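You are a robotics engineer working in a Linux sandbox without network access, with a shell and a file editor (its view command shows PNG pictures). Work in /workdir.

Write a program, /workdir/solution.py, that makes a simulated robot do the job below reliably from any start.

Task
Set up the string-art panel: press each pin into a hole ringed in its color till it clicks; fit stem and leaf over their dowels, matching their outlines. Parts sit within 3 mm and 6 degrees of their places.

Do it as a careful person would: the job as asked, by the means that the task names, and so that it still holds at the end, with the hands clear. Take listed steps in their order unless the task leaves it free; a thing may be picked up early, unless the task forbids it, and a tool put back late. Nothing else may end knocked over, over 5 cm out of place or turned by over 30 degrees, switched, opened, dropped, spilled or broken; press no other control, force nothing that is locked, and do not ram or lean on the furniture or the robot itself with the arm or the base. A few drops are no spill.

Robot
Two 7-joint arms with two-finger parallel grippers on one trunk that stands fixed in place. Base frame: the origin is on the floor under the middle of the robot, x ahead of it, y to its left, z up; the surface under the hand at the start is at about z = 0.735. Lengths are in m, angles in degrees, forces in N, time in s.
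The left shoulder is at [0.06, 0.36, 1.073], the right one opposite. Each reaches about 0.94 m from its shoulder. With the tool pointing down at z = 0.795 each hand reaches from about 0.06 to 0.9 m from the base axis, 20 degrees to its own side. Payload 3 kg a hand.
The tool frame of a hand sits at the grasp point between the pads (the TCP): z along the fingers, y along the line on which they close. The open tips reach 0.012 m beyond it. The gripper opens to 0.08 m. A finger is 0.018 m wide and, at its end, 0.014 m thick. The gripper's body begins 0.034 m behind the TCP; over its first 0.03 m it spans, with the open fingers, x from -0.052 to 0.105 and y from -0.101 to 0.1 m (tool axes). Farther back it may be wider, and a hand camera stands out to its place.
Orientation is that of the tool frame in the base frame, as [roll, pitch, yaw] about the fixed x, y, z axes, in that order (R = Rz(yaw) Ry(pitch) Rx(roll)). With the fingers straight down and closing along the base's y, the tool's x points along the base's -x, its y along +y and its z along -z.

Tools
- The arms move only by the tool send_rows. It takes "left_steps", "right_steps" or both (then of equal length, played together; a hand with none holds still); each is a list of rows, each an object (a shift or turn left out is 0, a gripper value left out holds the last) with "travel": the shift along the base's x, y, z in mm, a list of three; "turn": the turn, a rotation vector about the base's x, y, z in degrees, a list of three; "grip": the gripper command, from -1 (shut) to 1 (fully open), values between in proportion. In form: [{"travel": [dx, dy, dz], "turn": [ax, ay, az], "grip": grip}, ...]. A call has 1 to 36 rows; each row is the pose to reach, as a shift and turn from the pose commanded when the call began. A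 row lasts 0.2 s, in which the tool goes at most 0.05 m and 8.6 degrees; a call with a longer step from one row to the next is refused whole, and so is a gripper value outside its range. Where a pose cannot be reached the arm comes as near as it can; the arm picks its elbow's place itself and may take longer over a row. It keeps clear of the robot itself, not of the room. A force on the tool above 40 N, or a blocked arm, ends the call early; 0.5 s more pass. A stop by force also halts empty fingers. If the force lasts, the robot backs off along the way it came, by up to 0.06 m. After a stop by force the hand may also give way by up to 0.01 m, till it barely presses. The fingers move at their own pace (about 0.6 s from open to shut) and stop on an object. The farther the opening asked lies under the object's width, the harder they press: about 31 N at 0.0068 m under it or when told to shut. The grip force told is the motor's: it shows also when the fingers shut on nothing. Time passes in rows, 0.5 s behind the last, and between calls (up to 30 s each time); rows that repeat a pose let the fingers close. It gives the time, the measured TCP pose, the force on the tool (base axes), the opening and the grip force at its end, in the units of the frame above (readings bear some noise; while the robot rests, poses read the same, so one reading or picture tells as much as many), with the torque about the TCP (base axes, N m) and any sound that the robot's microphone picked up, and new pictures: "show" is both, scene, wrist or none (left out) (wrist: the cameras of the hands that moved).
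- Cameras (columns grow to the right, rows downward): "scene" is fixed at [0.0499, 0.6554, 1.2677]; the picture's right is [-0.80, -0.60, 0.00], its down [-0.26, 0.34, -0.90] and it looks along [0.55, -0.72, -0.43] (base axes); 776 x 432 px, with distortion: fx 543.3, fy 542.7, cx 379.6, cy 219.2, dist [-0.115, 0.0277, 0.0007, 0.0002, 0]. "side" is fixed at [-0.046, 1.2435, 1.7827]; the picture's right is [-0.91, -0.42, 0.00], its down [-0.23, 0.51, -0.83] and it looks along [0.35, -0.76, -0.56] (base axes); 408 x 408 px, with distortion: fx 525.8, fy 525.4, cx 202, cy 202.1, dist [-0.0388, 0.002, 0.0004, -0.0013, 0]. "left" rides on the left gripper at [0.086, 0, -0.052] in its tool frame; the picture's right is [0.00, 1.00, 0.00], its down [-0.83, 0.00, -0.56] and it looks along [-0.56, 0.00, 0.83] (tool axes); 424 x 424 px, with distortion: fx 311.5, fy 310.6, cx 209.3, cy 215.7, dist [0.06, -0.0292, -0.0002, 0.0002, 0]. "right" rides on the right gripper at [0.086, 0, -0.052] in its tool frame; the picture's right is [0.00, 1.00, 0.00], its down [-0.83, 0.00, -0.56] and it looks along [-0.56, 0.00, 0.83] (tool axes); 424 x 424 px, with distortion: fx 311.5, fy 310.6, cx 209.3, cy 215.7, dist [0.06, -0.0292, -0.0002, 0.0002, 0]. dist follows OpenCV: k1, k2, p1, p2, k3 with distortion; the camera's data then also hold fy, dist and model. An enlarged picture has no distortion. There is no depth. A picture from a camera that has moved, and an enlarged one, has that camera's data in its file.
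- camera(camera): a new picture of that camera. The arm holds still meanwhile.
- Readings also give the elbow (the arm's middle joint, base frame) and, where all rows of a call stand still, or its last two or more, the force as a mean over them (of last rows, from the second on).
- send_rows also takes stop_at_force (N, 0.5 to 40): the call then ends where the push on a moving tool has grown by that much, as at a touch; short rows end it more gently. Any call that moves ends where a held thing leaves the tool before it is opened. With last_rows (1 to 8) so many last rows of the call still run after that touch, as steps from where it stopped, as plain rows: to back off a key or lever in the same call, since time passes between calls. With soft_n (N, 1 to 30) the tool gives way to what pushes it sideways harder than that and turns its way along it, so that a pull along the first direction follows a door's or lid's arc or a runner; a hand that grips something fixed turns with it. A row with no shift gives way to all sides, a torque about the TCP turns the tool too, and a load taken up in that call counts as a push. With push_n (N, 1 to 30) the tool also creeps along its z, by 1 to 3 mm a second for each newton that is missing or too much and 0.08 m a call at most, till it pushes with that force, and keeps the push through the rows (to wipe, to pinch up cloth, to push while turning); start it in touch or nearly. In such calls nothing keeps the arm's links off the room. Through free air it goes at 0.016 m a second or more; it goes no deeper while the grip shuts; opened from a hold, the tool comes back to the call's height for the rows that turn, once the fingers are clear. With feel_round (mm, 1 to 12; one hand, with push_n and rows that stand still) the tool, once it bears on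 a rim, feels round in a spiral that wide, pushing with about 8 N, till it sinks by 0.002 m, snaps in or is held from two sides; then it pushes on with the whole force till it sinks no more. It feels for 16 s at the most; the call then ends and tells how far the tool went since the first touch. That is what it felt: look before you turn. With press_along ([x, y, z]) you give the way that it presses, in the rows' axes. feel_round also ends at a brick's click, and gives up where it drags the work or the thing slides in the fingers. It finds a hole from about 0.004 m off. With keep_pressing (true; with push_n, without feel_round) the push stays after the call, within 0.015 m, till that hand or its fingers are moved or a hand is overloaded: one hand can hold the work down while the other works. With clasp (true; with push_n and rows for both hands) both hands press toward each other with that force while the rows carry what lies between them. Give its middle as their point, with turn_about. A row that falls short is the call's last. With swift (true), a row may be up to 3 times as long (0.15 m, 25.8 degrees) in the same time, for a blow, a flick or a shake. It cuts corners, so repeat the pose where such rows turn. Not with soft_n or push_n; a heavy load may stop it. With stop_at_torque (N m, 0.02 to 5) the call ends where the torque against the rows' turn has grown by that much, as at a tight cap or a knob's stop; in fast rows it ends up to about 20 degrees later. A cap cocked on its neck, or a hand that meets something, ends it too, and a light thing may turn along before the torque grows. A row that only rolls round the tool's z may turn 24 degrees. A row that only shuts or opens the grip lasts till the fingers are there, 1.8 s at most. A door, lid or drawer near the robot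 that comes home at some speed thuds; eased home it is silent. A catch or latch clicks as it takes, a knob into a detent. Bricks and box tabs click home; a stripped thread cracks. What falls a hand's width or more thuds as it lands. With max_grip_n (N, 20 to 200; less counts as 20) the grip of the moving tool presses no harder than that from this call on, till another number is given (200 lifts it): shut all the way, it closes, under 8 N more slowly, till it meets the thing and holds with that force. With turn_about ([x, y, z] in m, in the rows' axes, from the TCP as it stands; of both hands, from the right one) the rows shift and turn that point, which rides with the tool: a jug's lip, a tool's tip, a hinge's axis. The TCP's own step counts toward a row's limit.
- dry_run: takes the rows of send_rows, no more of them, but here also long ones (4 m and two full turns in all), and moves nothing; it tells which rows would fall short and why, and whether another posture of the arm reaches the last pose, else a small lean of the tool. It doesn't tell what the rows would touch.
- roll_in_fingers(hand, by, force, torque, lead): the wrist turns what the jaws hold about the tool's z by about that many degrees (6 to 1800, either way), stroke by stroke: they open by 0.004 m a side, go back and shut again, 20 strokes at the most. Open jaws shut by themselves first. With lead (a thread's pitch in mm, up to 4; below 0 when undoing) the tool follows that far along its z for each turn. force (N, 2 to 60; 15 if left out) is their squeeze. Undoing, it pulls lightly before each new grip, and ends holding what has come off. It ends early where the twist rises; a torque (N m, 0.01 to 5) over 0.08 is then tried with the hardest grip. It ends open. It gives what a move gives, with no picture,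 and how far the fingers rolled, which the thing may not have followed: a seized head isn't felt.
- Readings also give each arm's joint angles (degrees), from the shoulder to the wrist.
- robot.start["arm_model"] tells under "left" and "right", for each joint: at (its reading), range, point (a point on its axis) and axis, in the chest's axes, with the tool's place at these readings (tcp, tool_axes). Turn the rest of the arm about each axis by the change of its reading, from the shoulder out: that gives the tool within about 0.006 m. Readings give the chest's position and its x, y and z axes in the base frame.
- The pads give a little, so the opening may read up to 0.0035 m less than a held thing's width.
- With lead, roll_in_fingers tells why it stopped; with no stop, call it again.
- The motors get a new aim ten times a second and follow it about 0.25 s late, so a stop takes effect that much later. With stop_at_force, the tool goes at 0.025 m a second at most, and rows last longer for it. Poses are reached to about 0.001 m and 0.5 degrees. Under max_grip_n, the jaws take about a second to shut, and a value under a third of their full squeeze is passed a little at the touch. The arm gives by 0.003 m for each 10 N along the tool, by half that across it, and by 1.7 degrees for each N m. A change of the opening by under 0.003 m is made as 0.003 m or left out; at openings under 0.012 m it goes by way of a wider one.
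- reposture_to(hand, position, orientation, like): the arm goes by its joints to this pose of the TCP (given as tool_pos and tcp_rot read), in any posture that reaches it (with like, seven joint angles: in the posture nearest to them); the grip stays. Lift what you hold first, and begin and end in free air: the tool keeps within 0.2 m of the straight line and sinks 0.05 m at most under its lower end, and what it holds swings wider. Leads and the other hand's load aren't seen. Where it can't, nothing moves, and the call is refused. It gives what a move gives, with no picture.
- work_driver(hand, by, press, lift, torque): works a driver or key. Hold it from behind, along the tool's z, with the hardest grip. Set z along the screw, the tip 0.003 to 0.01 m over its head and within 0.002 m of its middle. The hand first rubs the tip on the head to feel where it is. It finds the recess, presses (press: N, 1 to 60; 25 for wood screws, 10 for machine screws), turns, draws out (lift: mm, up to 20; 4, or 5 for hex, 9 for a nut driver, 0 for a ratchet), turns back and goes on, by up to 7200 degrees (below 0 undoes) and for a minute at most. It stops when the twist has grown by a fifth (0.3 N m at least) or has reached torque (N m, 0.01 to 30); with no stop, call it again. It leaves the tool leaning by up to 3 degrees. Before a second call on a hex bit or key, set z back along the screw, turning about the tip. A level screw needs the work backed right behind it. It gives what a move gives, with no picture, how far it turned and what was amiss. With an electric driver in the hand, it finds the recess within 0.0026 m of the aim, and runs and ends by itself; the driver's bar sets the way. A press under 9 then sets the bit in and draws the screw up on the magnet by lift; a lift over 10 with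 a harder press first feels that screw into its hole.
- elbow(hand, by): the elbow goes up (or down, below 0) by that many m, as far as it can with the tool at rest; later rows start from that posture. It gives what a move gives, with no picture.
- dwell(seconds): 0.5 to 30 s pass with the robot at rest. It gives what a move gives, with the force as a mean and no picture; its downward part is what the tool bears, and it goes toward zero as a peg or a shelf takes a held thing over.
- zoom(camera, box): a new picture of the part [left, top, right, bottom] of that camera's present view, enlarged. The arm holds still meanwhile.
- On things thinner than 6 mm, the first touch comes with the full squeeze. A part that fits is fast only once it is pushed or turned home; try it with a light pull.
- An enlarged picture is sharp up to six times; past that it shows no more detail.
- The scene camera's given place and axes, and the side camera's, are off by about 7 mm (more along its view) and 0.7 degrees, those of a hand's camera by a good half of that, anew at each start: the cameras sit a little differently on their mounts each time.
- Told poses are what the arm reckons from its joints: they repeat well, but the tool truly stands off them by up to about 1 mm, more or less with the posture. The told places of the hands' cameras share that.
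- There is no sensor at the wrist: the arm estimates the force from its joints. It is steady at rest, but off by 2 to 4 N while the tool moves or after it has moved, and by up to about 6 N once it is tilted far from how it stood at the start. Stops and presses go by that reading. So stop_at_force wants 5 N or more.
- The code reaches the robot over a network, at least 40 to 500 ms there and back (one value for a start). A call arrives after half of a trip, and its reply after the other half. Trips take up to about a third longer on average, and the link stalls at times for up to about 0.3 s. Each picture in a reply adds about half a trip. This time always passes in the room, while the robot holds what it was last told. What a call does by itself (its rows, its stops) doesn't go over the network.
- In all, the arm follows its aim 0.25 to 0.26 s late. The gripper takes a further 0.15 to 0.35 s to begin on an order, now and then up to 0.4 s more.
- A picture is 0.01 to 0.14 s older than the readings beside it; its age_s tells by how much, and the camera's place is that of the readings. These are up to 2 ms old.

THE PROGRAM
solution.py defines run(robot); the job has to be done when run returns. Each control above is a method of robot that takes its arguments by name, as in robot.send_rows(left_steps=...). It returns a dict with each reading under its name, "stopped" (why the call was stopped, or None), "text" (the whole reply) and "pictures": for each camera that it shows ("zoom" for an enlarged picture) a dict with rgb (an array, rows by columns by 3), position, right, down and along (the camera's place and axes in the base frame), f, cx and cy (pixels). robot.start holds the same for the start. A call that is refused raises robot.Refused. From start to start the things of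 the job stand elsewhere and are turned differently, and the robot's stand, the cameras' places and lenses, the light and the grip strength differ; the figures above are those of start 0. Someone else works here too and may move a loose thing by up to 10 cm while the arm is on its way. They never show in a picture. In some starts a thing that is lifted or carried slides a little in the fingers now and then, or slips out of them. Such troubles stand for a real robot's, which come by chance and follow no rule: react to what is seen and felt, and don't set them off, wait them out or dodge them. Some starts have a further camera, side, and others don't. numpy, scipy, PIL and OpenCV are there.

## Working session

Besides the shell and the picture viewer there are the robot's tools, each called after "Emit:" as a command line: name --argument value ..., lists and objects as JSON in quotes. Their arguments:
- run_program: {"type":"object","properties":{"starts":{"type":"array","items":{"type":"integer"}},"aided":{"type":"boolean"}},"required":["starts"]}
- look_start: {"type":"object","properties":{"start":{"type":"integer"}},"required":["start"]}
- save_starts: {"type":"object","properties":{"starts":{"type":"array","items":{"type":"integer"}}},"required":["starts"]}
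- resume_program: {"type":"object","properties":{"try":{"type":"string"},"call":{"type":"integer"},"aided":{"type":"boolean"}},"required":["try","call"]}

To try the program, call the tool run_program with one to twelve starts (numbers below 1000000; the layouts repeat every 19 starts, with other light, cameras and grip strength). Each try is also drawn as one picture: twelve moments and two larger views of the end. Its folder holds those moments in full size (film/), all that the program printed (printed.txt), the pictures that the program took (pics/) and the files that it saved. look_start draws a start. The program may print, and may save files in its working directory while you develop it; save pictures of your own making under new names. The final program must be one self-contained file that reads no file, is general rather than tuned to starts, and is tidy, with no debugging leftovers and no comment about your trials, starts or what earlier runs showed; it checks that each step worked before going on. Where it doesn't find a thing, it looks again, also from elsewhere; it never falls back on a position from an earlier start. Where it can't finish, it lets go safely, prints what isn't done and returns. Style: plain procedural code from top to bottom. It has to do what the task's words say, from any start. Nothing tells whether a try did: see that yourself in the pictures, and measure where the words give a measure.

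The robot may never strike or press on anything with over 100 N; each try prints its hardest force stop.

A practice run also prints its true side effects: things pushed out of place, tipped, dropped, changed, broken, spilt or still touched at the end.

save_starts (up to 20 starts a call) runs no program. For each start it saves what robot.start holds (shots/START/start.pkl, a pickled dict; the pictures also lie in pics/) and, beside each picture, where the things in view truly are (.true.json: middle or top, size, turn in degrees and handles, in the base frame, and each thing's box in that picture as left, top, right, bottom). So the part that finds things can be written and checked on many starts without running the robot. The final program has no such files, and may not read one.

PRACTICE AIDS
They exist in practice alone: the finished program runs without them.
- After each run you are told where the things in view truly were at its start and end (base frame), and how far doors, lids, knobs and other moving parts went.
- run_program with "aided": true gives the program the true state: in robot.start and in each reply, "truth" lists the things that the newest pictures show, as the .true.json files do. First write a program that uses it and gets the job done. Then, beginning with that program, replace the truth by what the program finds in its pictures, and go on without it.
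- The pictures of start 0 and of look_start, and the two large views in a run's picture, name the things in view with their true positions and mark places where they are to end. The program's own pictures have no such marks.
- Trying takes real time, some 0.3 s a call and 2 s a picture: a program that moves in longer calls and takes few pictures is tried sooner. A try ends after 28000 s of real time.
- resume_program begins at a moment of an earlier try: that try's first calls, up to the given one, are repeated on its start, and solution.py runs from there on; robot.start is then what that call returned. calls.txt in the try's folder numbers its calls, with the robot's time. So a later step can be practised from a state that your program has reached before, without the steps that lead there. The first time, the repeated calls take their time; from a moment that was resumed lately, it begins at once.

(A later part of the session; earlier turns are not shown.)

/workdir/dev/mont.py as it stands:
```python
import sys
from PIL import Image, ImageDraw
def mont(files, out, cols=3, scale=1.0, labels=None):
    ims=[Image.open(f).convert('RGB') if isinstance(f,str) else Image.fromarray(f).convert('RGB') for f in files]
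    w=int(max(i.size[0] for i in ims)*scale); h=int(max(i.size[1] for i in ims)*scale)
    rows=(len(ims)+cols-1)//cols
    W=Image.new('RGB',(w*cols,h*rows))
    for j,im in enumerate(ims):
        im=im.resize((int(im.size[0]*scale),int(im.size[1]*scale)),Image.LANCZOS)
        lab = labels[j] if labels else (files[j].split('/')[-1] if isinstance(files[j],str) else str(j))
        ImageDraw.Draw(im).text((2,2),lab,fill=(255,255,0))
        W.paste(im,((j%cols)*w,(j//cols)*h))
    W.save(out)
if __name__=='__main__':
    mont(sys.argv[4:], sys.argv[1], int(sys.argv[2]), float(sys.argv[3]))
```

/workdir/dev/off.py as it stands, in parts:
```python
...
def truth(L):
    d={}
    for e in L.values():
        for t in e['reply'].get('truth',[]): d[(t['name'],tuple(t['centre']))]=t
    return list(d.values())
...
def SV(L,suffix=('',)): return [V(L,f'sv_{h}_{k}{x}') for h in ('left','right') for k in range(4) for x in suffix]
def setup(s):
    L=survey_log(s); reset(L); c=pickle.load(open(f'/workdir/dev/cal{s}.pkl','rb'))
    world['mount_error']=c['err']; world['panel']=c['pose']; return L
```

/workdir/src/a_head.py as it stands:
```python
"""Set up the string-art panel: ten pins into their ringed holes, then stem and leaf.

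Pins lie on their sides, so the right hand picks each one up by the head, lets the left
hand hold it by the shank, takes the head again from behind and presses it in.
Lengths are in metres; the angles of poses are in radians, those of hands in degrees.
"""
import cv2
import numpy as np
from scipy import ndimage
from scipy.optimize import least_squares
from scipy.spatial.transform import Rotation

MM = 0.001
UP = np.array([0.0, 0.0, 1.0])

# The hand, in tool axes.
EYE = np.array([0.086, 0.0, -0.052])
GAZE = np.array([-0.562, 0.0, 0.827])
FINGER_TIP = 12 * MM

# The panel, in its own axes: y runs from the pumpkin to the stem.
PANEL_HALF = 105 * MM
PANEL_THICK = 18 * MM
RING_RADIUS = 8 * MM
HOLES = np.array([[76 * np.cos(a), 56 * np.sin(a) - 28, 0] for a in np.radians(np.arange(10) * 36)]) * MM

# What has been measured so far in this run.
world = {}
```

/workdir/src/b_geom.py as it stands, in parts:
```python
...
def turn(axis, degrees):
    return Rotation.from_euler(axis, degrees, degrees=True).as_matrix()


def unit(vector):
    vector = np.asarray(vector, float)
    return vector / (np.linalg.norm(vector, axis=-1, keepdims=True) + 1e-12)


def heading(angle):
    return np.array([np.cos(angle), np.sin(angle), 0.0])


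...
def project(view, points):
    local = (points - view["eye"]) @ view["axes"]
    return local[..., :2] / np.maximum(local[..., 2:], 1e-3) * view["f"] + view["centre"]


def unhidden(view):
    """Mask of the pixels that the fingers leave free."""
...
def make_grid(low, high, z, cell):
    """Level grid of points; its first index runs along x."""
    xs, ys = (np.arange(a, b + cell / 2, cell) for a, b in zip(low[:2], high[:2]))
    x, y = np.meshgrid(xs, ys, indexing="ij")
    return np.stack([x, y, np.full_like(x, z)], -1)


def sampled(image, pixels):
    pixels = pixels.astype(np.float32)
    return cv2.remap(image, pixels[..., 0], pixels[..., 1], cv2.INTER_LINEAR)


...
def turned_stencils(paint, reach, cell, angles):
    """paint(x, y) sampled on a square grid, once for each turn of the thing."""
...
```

View /tmp/a.png

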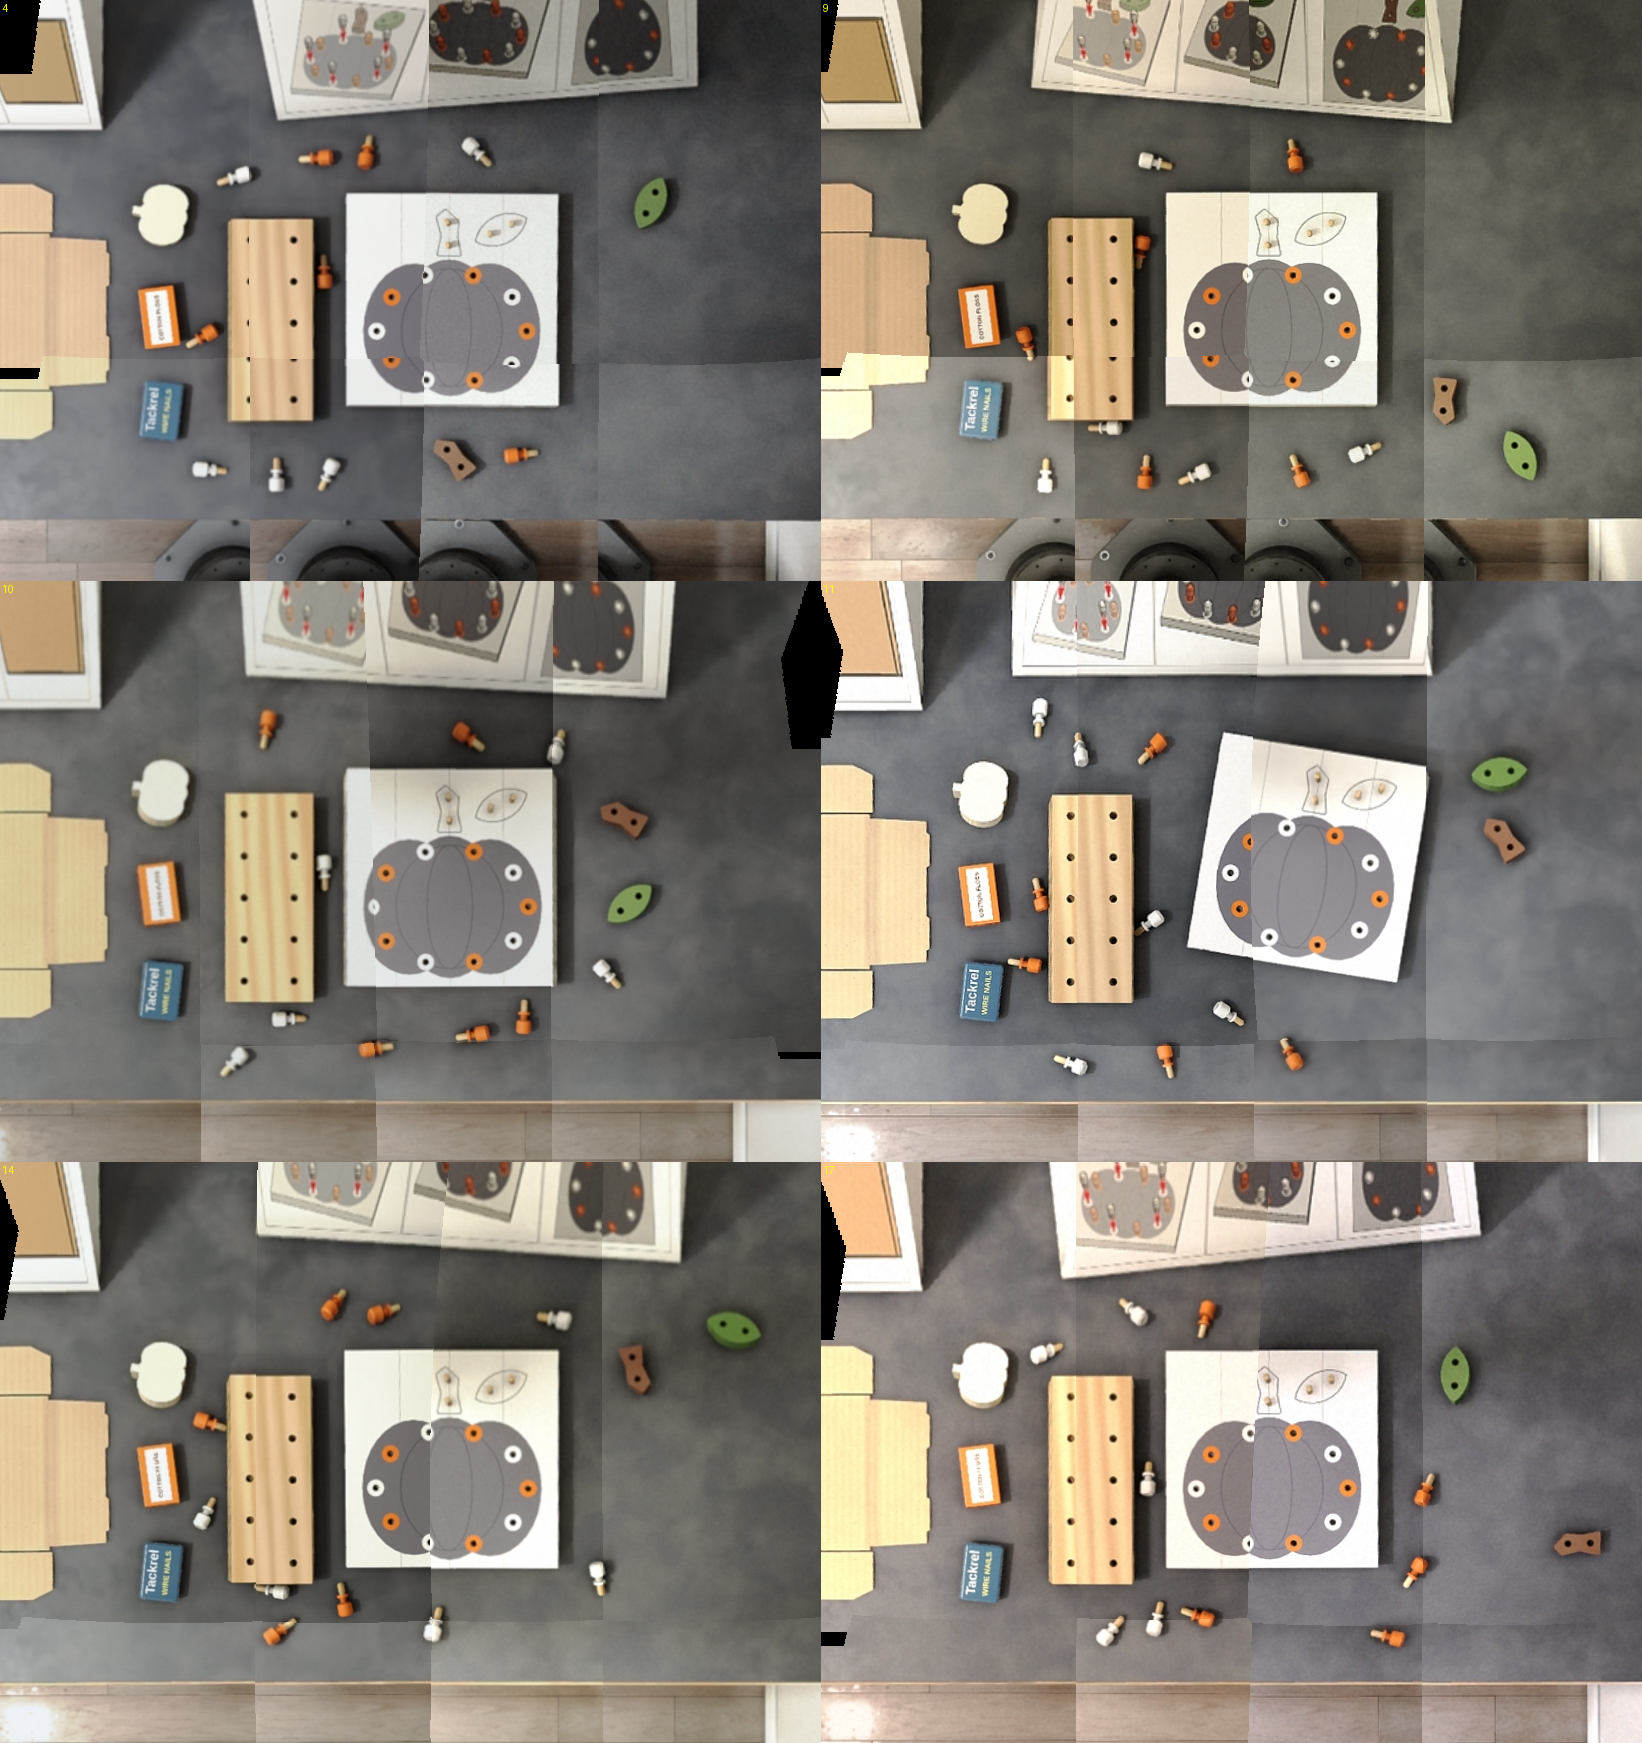

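```bash
cd /workdir/src && python3 - <<'EOF'
s=open('a_head.py').read()
s=s.replace('''
# What has been''','''
# A pin, in its own axes: z runs from the middle of its head to its tip. Rows of (z, radius).
PIN_PROFILE = np.array([[-6.5, 4.8], [-4.4, 7], [5.5, 7], [6.5, 6], [6.51, 3.3], [11.5, 3.3], [11.51, 5.6],
                        [14, 5.6], [14.01, 3], [25.2, 3], [26.5, 1.8]]) * MM
PIN_TOP, PIN_COLLAR, PIN_TIP = -6.5 * MM, 14 * MM, 26.5 * MM
PIN_DROOP = 9.0

# The cutouts' top faces, in their own axes: x runs from one hole to the other.
LEAF_EDGE = [[33.6 * np.sin(a), 33.6 * np.cos(a) - 19.6] for a in np.radians(np.linspace(54.3, -54.3, 9))[:-1]]
OUTLINES = {"leaf": np.vstack([LEAF_EDGE, -np.array(LEAF_EDGE)]) * MM,
            "stem": np.array([[-20.6, 12.4], [-21.6, -11.6], [-2.9, -8.5], [12.8, -10.2], [24.9, 2.1],
                              [17.3, 11.5], [-0.5, 7.5]]) * MM}
HOLE_OFFSET = {"leaf": 11.6 * MM, "stem": 11.0 * MM}
CUTOUT_THICK = 12 * MM
CUTOUT_BORE = 3.5 * MM

# What has been''')
open('a_head.py','w').write(s)
EOF
cat > d_parts.py <<'EOF'
# ---------------------------------------------------------------- pins and cutouts in pictures

def ramp(values, zero, one):
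    return np.clip((values - zero) / (one - zero), 0, 1).astype(np.float32)


def colour_layers(view):
    """How much each pixel looks like each material, judged against the grey surface around it."""
    rgb = cv2.GaussianBlur(view["rgb"], (0, 0), 0.8) + 8
    visible = unhidden(view) > 0
    level = rgb.max(2)
    low, high = np.percentile(level[visible], [8, 35])
    relative = rgb / np.median(rgb[visible & (level >= low) & (level <= high)], 0)
    grey = visible & (relative.max(2) < 1.2 * relative.min(2)) & (relative.min(2) < 1.7) & (level < 180)
    blur = min(0.02 * view["f"] / abs(view["eye"][2] - world["table"]), 60)
    for _ in range(2):
        weight = ndimage.binary_erosion(grey, iterations=2).astype(np.float32)[..., None]
        mean = (rgb * weight).sum((0, 1)) / (weight.sum() + 1) + 1
        local = cv2.GaussianBlur(np.dstack([rgb * weight, weight])[::4, ::4], (0, 0), blur / 4)
        local = cv2.resize(local, rgb.shape[1::-1])
        relative = rgb / ((local[..., :3] + 0.003 * mean) / (local[..., 3:] + 0.003))
        tint = relative.max(2) / relative.min(2)
        grey = visible & (tint < 1.2) & (relative.min(2) < 1.25)
    red, green, blue = relative.transpose(2, 0, 1)
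    return {"table": (1 - ramp(tint, 1.15, 1.35)) * (1 - ramp(relative.max(2), 1.25, 1.55)),
            "white": ramp(relative.min(2), 1.15, 1.45) * (1 - ramp(tint, 1.2, 1.35)),
            "orange": ramp(red / green, 1.35, 1.6) * ramp(red / blue, 1.9, 2.5),
            "wood": ramp(red / blue, 1.1, 1.25) * (1 - ramp(red / green, 1.35, 1.6)) * ramp(red / green, 0.9, 1.0),
            "stem": ramp(red / green, 1.15, 1.3) * ramp(red / blue, 1.25, 1.5),
            "leaf": ramp(green / red, 1.08, 1.2) * ramp(green / blue, 1.2, 1.45)}


def pin_radius(z):
    return np.interp(z, PIN_PROFILE[:, 0], PIN_PROFILE[:, 1], left=-1, right=-1)


def paint_pin(x, y):
    """Head, the band round the head, shank and the strips beside the shank of a pin lying along x."""
    x, y = x / MM, np.abs(y) / MM
    off = np.hypot(np.maximum(np.abs(x) - 4, 0), np.maximum(y - 4.5, 0))
    return [off < 1.2, (off > 4) & (off < 7) & (x < 6), (x > 16) & (x < 25) & (y < 2.1),
            (x > 17) & (x < 27) & (y > 4.5) & (y < 7.5)]


def paint_cutout(kind):
    """Face, holes and the band round a cutout."""
    canvas = np.zeros((400, 400), np.uint8)
    cv2.fillPoly(canvas, [np.round(OUTLINES[kind] / MM * 4 + 200).astype(np.int32)], 1)
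    depth = (ndimage.distance_transform_edt(canvas) - ndimage.distance_transform_edt(1 - canvas)) / 4

    def paint(x, y):
        inside = ndimage.map_coordinates(depth, [y / MM * 4 + 200, x / MM * 4 + 200], order=1, cval=-99)
        hole = np.hypot(np.abs(x) - HOLE_OFFSET[kind], y) / MM
        return [(inside > 0.5) & (hole > 4.5), hole < 2.5, (inside < -1.5) & (inside > -7)]
    return paint


def mean_under(layer, stencil):
    return cv2.filter2D(layer, -1, stencil / stencil.sum(), borderType=cv2.BORDER_CONSTANT)


def lying_pin(kind, head, angle):
    return {"kind": kind, "at": np.array(head), "axes": turn("z", np.degrees(angle)) @ turn("y", 90 + PIN_DROOP)}


def spot_parts(view, kinds, low, high, floor):
    """Candidates for pins or cutouts that lie on a level floor within an area, best first."""
    layers = dict(colour_layers(view), level=view["rgb"].max(2))
    visible = unhidden(view)
    found = []
    for kind in kinds:
        is_cutout = kind in OUTLINES
        grid = make_grid(low, high, floor + (CUTOUT_THICK if is_cutout else 7.5 * MM), MM)
        pixels = project(view, grid)
        own, level = (sampled(layers[name] * visible, pixels) for name in (kind, "level"))
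        if cv2.blur(own, (9, 9)).max() < 0.5:
            continue
        pixels = project(view, grid - UP * 3.5 * MM)
        wood, table = (sampled(layers[name] * visible, pixels) for name in ("wood", "table"))
        best, best_angle = np.zeros_like(own), np.zeros_like(own)
        paint = paint_cutout(kind) if is_cutout else paint_pin
        for angle, stencils in turned_stencils(paint, 35 * MM, MM, np.radians(np.arange(0, 360, 8))):
            if is_cutout:
                face, holes, band = stencils
                dark = mean_under(level, holes) / (mean_under(level, face) + 1)
                score = mean_under(own, face) ** 3 * (1 - mean_under(own, band)) * ramp(dark, 0.95, 0.4)
            else:
                head, band, shank, strips = stencils
                score = (mean_under(own, head) * (1 - mean_under(own, band)) * mean_under(wood, shank)
                         * np.sqrt(np.abs(mean_under(table, strips))))
            best_angle[score > best] = angle
            best = np.maximum(best, score)
        for i, j in np.argwhere((best > 0.2) & (best == ndimage.maximum_filter(best, 21))):
            if is_cutout:
                part = {"kind": kind, "at": grid[i, j], "axes": turn("z", np.degrees(best_angle[i, j]))}
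            else:
                part = lying_pin(kind, grid[i, j], best_angle[i, j])
            found.append(dict(part, score=float(best[i, j]), floor=floor))
    return sorted(found, key=lambda part: -part["score"])


def pin_contour(pin, eye):
    """Points on a pin's outline as seen from the eye, and the outward direction at each."""
    axis = pin["axes"][:, 2]
    side = unit(np.cross(axis, eye - pin["at"]))
    zs = np.arange(-4, 25.1, 0.5) * MM
    points = [np.outer(zs, axis) + np.outer(pin_radius(zs), sign * side) for sign in (1, -1)]
    tangents = [np.tile(axis, (2 * len(zs), 1))]
    for z, radius in PIN_PROFILE[[0, 1, 2, 3, 6, 7, 9, 10]]:
        angles = np.arange(0, 2 * np.pi, 0.5 * MM / radius)
        spokes = np.outer(np.cos(angles), side) + np.outer(np.sin(angles), np.cross(axis, side))
        points.append(z * axis + radius * spokes)
        tangents.append(np.cross(axis, spokes))
    points, tangents = np.vstack(points), np.vstack(tangents)
    rays = unit(points + pin["at"] - eye)
    normals = unit(np.cross(tangents, rays))
    normals *= np.sign((normals * (points - np.outer(points @ axis, axis))).sum(1, keepdims=True))
    probes = (points + 0.15 * MM * normals)[:, None] + rays[:, None] * np.arange(-20, 20, 0.4)[:, None] * MM
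    along = probes @ axis
    clear = ((probes ** 2).sum(2) - along ** 2 > np.maximum(pin_radius(along), 0) ** 2).all(1)
    return points[clear] + pin["at"], normals[clear]


def cutout_contour(part, eye):
    """Points on a cutout's outline and on the rims of its holes, and the outward direction at each."""
    corners = OUTLINES[part["kind"]]
    points, outward = [], []
    for a, b in zip(corners, np.roll(corners, -1, 0)):
        for distance in np.arange(1.5 * MM, np.linalg.norm(b - a) - MM, MM):
            point = np.append(a + unit(b - a) * distance, 0)
            outward.append(unit([b[1] - a[1], a[0] - b[0], 0]))
            wall_shows = outward[-1] @ (part["axes"].T @ (eye - part["at"]) - point) > 0
            points.append(point - UP * CUTOUT_THICK * wall_shows)
    for sign in (1, -1):
        for angle in np.radians(np.arange(0, 360, 6)):
            points.append(heading(angle) * CUTOUT_BORE + [sign * HOLE_OFFSET[part["kind"]], 0, 0])
            outward.append(-heading(angle))
    points, outward = np.array(points) @ part["axes"].T + part["at"], np.array(outward) @ part["axes"].T
    normals = unit(np.cross(np.cross(part["axes"][:, 2], outward), points - eye))
    return points, normals * np.sign((normals * outward).sum(1, keepdims=True))


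def nearest_edges(view, points, normals, reach):
    """For each outline point: how far out the picture's edge lies, its contrast and whether it is bright inside."""
    offsets = np.linspace(-reach, reach, 41)
    pixels = project(view, points[:, None] + normals[:, None] * offsets[:, None])
    pixel_size = np.linalg.norm(points.mean(0) - view["eye"]) / view["f"]
    sigma = max(1.0, pixel_size * 20 / reach)
    strip = sampled(cv2.GaussianBlur(view["rgb"], (0, 0), 0.8), pixels)
    change = ndimage.gaussian_filter1d(strip, sigma, axis=1, order=1, mode="nearest") * sigma * 2.5
    slope = np.linalg.norm(change, axis=2)
    peak = (np.sqrt(slope) * np.exp(-0.5 * (offsets / reach) ** 2)).argmax(1)
    rows = np.arange(len(points))
    near = np.abs(np.arange(41) - peak[:, None]) <= 3 * sigma
    weight = np.maximum(slope - 0.7 * slope[rows, peak][:, None], 1e-9) * near
    inside = (pixels.min((1, 2)) > 1) & (pixels.max((1, 2)) < len(view["rgb"]) - 2)
    return (weight @ offsets / weight.sum(1), slope[rows, peak] * inside,
            -np.sign(change[rows, peak].sum(1)) * pixel_size)


def fit_part(views, guess, spread, reach=3 * MM):
    """Move a part's outline onto the edges in the views; spread (mm, degrees) says how sure the guess is."""
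    contour = cutout_contour if guess["kind"] in OUTLINES else pin_contour
    stiffness = 1 / np.concatenate([np.array(spread[:3]) * MM, np.radians(spread[3:]), [0.3]])
    part = dict(guess)
    for fraction in (1, 1, 0.7, 0.5, 0.35, 0.25, 0, 0):
        rows, gaps, contrasts, reaches = [], [], [], []
        for view in views:
            points, normals = contour(part, view["eye"])
            width = max(fraction * reach, 0.6 * MM, 4 * np.linalg.norm(part["at"] - view["eye"]) / view["f"])
            gap, contrast, glow = nearest_edges(view, points, normals, width)
            rows.append(np.column_stack([normals, np.cross(points - part["at"], normals), glow]))
            gaps.append(gap)
            contrasts.append(contrast)
            reaches.append(np.full(len(gap), width))
        rows, gaps, contrasts, reaches = (np.concatenate(x) for x in (rows, gaps, contrasts, reaches))
        pull = np.concatenate([guess["at"] - part["at"],
                               Rotation.from_matrix(guess["axes"] @ part["axes"].T).as_rotvec(), [0.3]])
        step = np.zeros(7)
        for scale in (1.0, 0.5, 0.25, 0.15):
            weight = ramp(contrasts, 6, 25) / np.sqrt(1 + ((gaps - rows @ step) / (scale * reaches)) ** 4)
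            weight = weight / (0.6 * reaches)
            step = np.linalg.lstsq(np.vstack([rows * weight[:, None], np.diag(stiffness)]),
                                   np.concatenate([gaps * weight, pull * stiffness]), rcond=None)[0]
        part["at"] = part["at"] + step[:3]
        part["axes"] = Rotation.from_rotvec(step[3:6]).as_matrix() @ part["axes"]
    part["match"] = float(np.mean((np.abs(gaps - rows @ step) < 0.33 * reaches) & (contrasts > 10)))
    return part


EOF
cd ../dev && cat > t6.py <<'EOF'
from off import *
from multiprocessing import Pool
def job(s):
    cv2.setNumThreads(1)
    L=setup(s); T=truth(L); t0=time.time(); out=[]
    C=[]
    for v in SV(L):
        c=v['eye']+v['axes'][:,2]*0.36
        for p in spot_parts(v,['white','orange','stem','leaf'],c-0.24,c+0.24,0.735):
            q=fit_part([v],p,[3,3,.5,2,2,10],2*MM); C.append((p,q))
    best={}; fp=[]
    for p,q in C:
        pin=p['kind'] not in OUTLINES
        c=q['at']+(q['axes'][:,2]*0.01 if pin else q['axes'][:,0]*0.0018*(p['kind']=='stem'))
        m=[(i,t) for i,t in enumerate(T) if t['name']==('string pin' if pin else p['kind']+' cutout') and np.linalg.norm((c-t['centre'])[:2])<0.005]
        if m: best.setdefault(m[0][0],[]).append((round(p['score'],2),round(q['match'],2),round(np.linalg.norm((c-m[0][1]['centre'])[:2])*1000,1),p['kind'][0], '' if pin else round((np.degrees(np.arctan2(q['axes'][1,0],q['axes'][0,0]))-m[0][1]['yaw'])%360)))
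        else: fp.append((round(p['score'],2),round(q['match'],2),p['kind'],p['at'][:2].round(2).tolist()))
    return f"{s} {time.time()-t0:.0f}s "+' '.join(('/'.join(map(str,max(best[i]))) if i in best else 'MISS') for i,t in enumerate(T) if t['name'] in ('string pin','stem cutout','leaf cutout'))+f"\n     FP {len(fp)} {sorted(fp)[::-1][:3]}"
with Pool(2) as P:
    for r in P.imap(job,range(19)): print(r)
EOF
OMP_NUM_THREADS=1 python3 t6.py
```

```text
Still running in the background as job /tmp/bash_jobs.1000/b8dd751a2d94 (pid 1629).
```

```bash
cat /tmp/bash_jobs.1000/b8dd751a2d94/stdout /tmp/bash_jobs.1000/b8dd751a2d94/stderr; top -b -n1 | head -12
```

```text
top - 05:14:58 up 23 min,  0 users,  load average: 1.56, 1.65, 0.95
Tasks: 85 total, 2 running, 83 sleep, 0 d-sleep, 0 stopped, 0 zombie
%Cpu(s): 51.2 us,  0.0 sy,  0.0 ni, 48.8 id,  0.0 wa,  0.0 hi,  0.0 si,  0.0 st 
MiB Mem :   3984.7 total,   3102.6 free,    561.6 used,    546.5 buff/cache     
MiB Swap:      0.0 total,      0.0 free,      0.0 used.   3423.1 avail Mem 

  PID USER      PR  NI    VIRT    RES    SHR S  %CPU  %MEM     TIME+ COMMAND
 1635 agent     20   0  491204 171236  25292 R  97.9   4.2   9:42.77 python3.13
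    1 root      10 -10   65380  13220  10036 S   0.0   0.3   0:06.46 process_a+
    2 root      20   0       0      0      0 S   0.0   0.0   0:00.00 kthreadd
    3 root      20   0       0      0      0 S   0.0   0.0   0:00.00 pool_work+
    4 root       0 -20       0      0      0 I   0.0   0.0   0:00.00 kworker/R+
```

```bash
cat /tmp/bash_jobs.1000/b8dd751a2d94/stdout /tmp/bash_jobs.1000/b8dd751a2d94/stderr
```

```text
0 60s 0.92/0.83/0.7/s/93 0.86/0.94/0.5/l/180 0.81/0.86/1.2/o/ 0.9/0.96/1.6/w/ 0.87/0.9/0.3/o/ 0.91/0.98/0.7/w/ 0.9/0.88/0.3/o/ 0.92/0.96/1.1/w/ 0.72/0.8/0.8/o/ 0.97/0.95/0.6/w/ 0.85/0.94/0.7/o/ 0.93/0.95/0.9/w/
     FP 109 [(0.57, 0.42, 'white', [0.47, -0.1]), (0.45, 0.62, 'white', [0.58, 0.2]), (0.43, 0.37, 'white', [0.65, 0.18])]
1 63s 0.87/0.87/1.6/s/93 0.94/0.83/0.3/l/180 0.73/0.84/2.3/o/ 0.91/0.97/1.2/w/ 0.95/0.96/1.0/o/ 0.94/0.95/1.1/w/ 0.89/0.94/0.7/o/ 0.92/0.91/0.6/w/ 0.25/0.53/3.8/o/ 0.96/0.97/0.5/w/ 0.67/0.95/1.8/o/ 0.9/0.95/0.3/w/
     FP 114 [(0.53, 0.47, 'white', [0.41, -0.09]), (0.52, 0.24, 'white', [0.5, 0.06]), (0.49, 0.6, 'white', [0.77, -0.36])]
2 58s 0.96/0.89/0.4/s/92 0.93/0.94/0.5/l/179 0.75/0.91/0.4/o/ 0.94/0.96/0.8/w/ 0.89/0.79/0.4/o/ 0.91/0.96/0.3/w/ 0.87/0.9/0.4/o/ 0.7/0.93/1.3/w/ 0.94/0.97/1.2/o/ 0.9/0.86/0.9/w/ 0.82/0.9/1.0/o/ 0.92/0.96/1.3/w/
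     FP 66 [(0.54, 0.5, 'white', [0.51, 0.06]), (0.49, 0.32, 'white', [0.65, 0.07]), (0.44, 0.62, 'white', [0.63, 0.15])]
3 67s 0.95/0.8/0.3/s/93 0.93/0.84/1.0/l/0 0.73/0.83/2.0/o/ 0.89/0.99/0.6/w/ 0.65/0.9/1.3/o/ 0.86/0.96/0.1/w/ 0.55/0.82/1.4/o/ 0.47/0.94/0.5/w/ 0.47/0.87/1.9/o/ 0.87/0.98/1.0/w/ 0.87/1.0/1.0/o/ 0.91/0.97/0.3/w/
     FP 134 [(0.54, 0.6, 'white', [0.65, 0.02]), (0.52, 0.6, 'white', [0.65, 0.02]), (0.51, 0.33, 'white', [0.5, -0.05])]
4 61s 0.84/0.88/1.2/s/92 0.89/0.88/2.2/l/178 0.65/0.8/0.8/o/ 0.93/0.95/0.6/w/ 0.94/0.94/1.3/o/ 0.94/0.97/1.5/w/ 0.83/0.9/1.3/o/ 0.9/0.97/1.1/w/ 0.94/0.93/1.4/o/ 0.92/0.99/0.9/w/ 0.88/0.91/1.0/o/ 0.87/0.96/1.2/w/
     FP 73 [(0.52, 0.55, 'white', [0.81, 0.08]), (0.51, 0.58, 'white', [0.88, -0.13]), (0.51, 0.42, 'white', [0.88, -0.29])]
5 62s 0.84/0.99/1.1/s/93 0.82/0.94/0.8/l/1 0.67/0.9/1.4/o/ 0.96/0.99/1.3/w/ 0.83/0.97/0.6/o/ 0.95/0.96/1.2/w/ 0.82/0.93/1.3/o/ 0.94/0.99/1.0/w/ 0.78/0.97/0.4/o/ 0.92/0.98/0.5/w/ 0.93/0.95/0.8/o/ 0.89/0.98/1.2/w/
     FP 102 [(0.48, 0.39, 'white', [0.65, 0.18]), (0.47, 0.44, 'white', [0.64, 0.08]), (0.44, 0.67, 'white', [0.87, -0.01])]
6 66s 0.89/0.83/1.0/s/93 0.87/0.81/0.2/l/179 0.89/0.89/1.0/o/ 0.95/0.98/0.8/w/ 0.88/0.89/0.4/o/ 0.98/0.99/0.5/w/ 0.88/0.94/0.6/o/ 0.92/0.96/1.7/w/ 0.91/0.92/0.7/o/ 0.92/0.99/1.1/w/ 0.84/0.96/0.7/o/ 0.97/0.91/0.5/w/
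     FP 65 [(0.43, 0.54, 'white', [0.4, 0.08]), (0.4, 0.26, 'white', [0.31, -0.06]), (0.39, 0.59, 'white', [0.52, 0.22])]
7 66s 0.73/0.62/1.5/s/91 0.94/0.99/1.0/l/359 0.85/0.95/0.6/o/ 0.76/0.86/1.2/w/ 0.84/0.93/0.3/o/ 0.87/0.96/0.5/w/ 0.79/0.86/0.6/o/ 0.92/0.97/0.9/w/ 0.92/0.85/0.6/o/ 0.9/0.96/0.3/w/ 0.82/0.88/0.7/o/ 0.91/0.97/1.0/w/
     FP 166 [(0.57, 0.29, 'white', [0.37, -0.1]), (0.54, 0.28, 'white', [0.54, 0.06]), (0.5, 0.52, 'white', [0.9, 0.07])]
8 59s 0.89/0.86/0.7/s/92 0.46/0.78/1.1/l/180 0.86/0.96/0.5/o/ 0.97/0.99/1.8/w/ 0.91/0.94/1.2/o/ 0.98/0.96/1.2/w/ 0.88/0.86/1.6/o/ 0.95/0.96/0.4/w/ 0.96/0.91/1.1/o/ 0.87/0.99/1.3/w/ 0.77/0.92/1.3/o/ 0.96/0.96/1.0/w/
     FP 66 [(0.49, 0.4, 'white', [0.65, 0.18]), (0.47, 0.41, 'white', [0.82, -0.12]), (0.46, 0.62, 'white', [0.57, 0.2])]
9 61s 0.91/0.81/1.2/s/93 0.81/0.94/0.9/l/181 0.87/0.82/0.6/o/ 0.94/0.92/1.5/w/ 0.61/0.5/3.7/o/ 0.94/0.97/1.0/w/ 0.77/0.9/1.6/o/ 0.75/0.85/1.7/w/ 0.87/0.87/0.7/o/ 0.84/0.94/2.1/w/ 0.91/0.78/1.1/o/ 0.94/0.96/0.3/w/
     FP 88 [(0.6, 0.76, 'white', [0.44, 0.07]), (0.56, 0.44, 'white', [0.46, 0.11]), (0.53, 0.49, 'white', [0.46, 0.05])]
10 60s 0.91/0.79/1.2/s/93 0.93/0.86/1.8/l/180 0.92/0.96/1.4/o/ 0.93/0.98/1.0/w/ 0.94/0.89/1.2/o/ 0.85/0.97/1.8/w/ 0.81/0.96/2.8/o/ 0.95/0.96/1.3/w/ 0.91/0.88/0.9/o/ 0.68/0.86/1.3/w/ 0.6/0.91/1.5/o/ 0.69/0.98/1.6/w/
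     FP 89 [(0.44, 0.53, 'white', [0.65, 0.15]), (0.43, 0.61, 'white', [0.68, 0.15]), (0.43, 0.59, 'white', [0.64, 0.15])]
11 53s 0.9/0.9/0.6/s/93 0.78/0.85/1.1/l/360 0.77/0.93/0.6/o/ 0.96/0.96/1.0/w/ 0.94/0.94/2.0/o/ 0.72/0.91/0.8/w/ 0.89/0.9/0.4/o/ 0.96/0.94/0.3/w/ 0.87/0.89/0.8/o/ 0.93/0.98/1.0/w/ 0.94/0.92/0.7/o/ 0.75/1.0/0.5/w/
     FP 60 [(0.56, 0.34, 'white', [0.59, -0.11]), (0.52, 0.69, 'orange', [0.65, 0.14]), (0.52, 0.57, 'orange', [0.58, 0.14])]
12 62s 0.93/1.0/1.1/s/93 0.95/1.0/0.5/l/359 0.91/0.96/0.7/o/ 0.92/0.97/0.7/w/ 0.92/0.86/0.8/o/ 0.91/0.95/0.2/w/ 0.83/0.87/0.4/o/ 0.92/0.98/0.9/w/ 0.91/0.9/0.9/o/ 0.89/0.94/0.1/w/ 0.86/0.92/1.2/o/ 0.9/0.93/0.3/w/
     FP 108 [(0.45, 0.36, 'white', [0.49, -0.04]), (0.43, 0.33, 'white', [0.42, -0.04]), (0.4, 0.63, 'white', [0.55, 0.03])]
13 58s 0.85/0.83/1.4/s/93 0.89/0.74/0.9/l/180 0.9/0.97/0.5/o/ 0.94/0.96/0.5/w/ 0.93/0.98/0.9/o/ 0.95/0.94/0.4/w/ 0.89/0.94/0.7/o/ 0.93/0.99/0.1/w/ 0.9/0.87/0.3/o/ 0.97/0.97/0.9/w/ 0.84/0.93/1.8/o/ 0.97/0.97/0.1/w/
     FP 79 [(0.56, 0.74, 'white', [0.34, -0.21]), (0.47, 0.38, 'white', [0.65, 0.13]), (0.46, 0.6, 'white', [0.57, 0.15])]
14 52s 0.91/0.86/0.8/s/93 0.68/0.85/1.1/l/180 0.88/0.96/1.1/o/ 0.87/0.99/1.2/w/ 0.66/0.87/1.9/o/ 0.7/0.87/2.5/w/ 0.62/0.91/2.5/o/ 0.68/0.92/1.0/w/ 0.78/0.87/1.5/o/ 0.94/0.96/1.0/w/ 0.86/0.96/1.5/o/ 0.88/0.96/0.8/w/
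     FP 71 [(0.61, 0.39, 'white', [0.56, 0.11]), (0.55, 0.52, 'white', [0.56, 0.06]), (0.44, 0.38, 'white', [0.65, -0.19])]
15 60s 0.81/0.92/0.7/s/93 0.93/0.98/0.7/l/359 0.92/0.99/1.3/o/ 0.93/0.92/1.7/w/ 0.89/1.0/1.7/o/ 0.9/0.98/1.5/w/ 0.84/0.94/1.3/o/ MISS 0.82/0.94/0.7/o/ 0.93/0.96/0.7/w/ 0.76/0.89/0.6/o/ 0.9/0.96/1.6/w/
     FP 94 [(0.77, 0.73, 'white', [0.59, 0.12]), (0.71, 0.56, 'white', [0.57, 0.12]), (0.51, 0.67, 'white', [0.58, 0.11])]
16 61s 0.84/0.8/1.4/s/93 0.91/0.95/1.1/l/180 0.87/0.97/0.4/o/ 0.91/0.96/0.3/w/ 0.86/0.9/1.1/o/ 0.9/0.98/0.2/w/ 0.88/0.94/1.2/o/ 0.92/0.96/0.5/w/ 0.8/0.87/1.0/o/ 0.82/0.97/1.1/w/ 0.96/0.99/0.7/o/ 0.93/0.96/1.1/w/
     FP 80 [(0.57, 0.45, 'white', [0.47, -0.1]), (0.56, 0.61, 'orange', [0.59, 0.14]), (0.46, 0.64, 'white', [0.58, 0.2])]
17 56s 0.92/1.0/1.1/s/92 0.9/0.89/0.9/l/180 0.94/0.95/0.8/o/ 0.77/0.94/2.1/w/ 0.86/0.91/1.2/o/ 0.68/0.95/0.7/w/ 0.88/0.96/1.0/o/ 0.88/0.99/0.6/w/ 0.85/0.92/1.8/o/ 0.79/0.95/1.0/w/ 0.91/0.9/1.5/o/ 0.92/0.8/0.4/w/
     FP 66 [(0.53, 0.22, 'white', [0.57, -0.11]), (0.47, 0.58, 'white', [0.64, 0.2]), (0.46, 0.64, 'white', [0.67, 0.2])]
18 56s 0.93/0.89/0.9/s/93 0.89/0.93/1.8/l/359 0.97/0.61/1.2/o/ 0.69/0.91/0.7/w/ 0.95/0.96/0.2/o/ 0.97/0.96/0.4/w/ 0.91/0.88/0.4/o/ 0.85/0.97/0.3/w/ 0.79/0.94/0.4/o/ 0.93/0.9/0.5/w/ 0.88/0.85/0.5/o/ 0.99/0.99/0.5/w/
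     FP 58 [(0.49, 0.59, 'orange', [0.68, 0.14]), (0.45, 0.6, 'orange', [0.63, 0.14]), (0.44, 0.34, 'white', [0.94, -0.01])]
```

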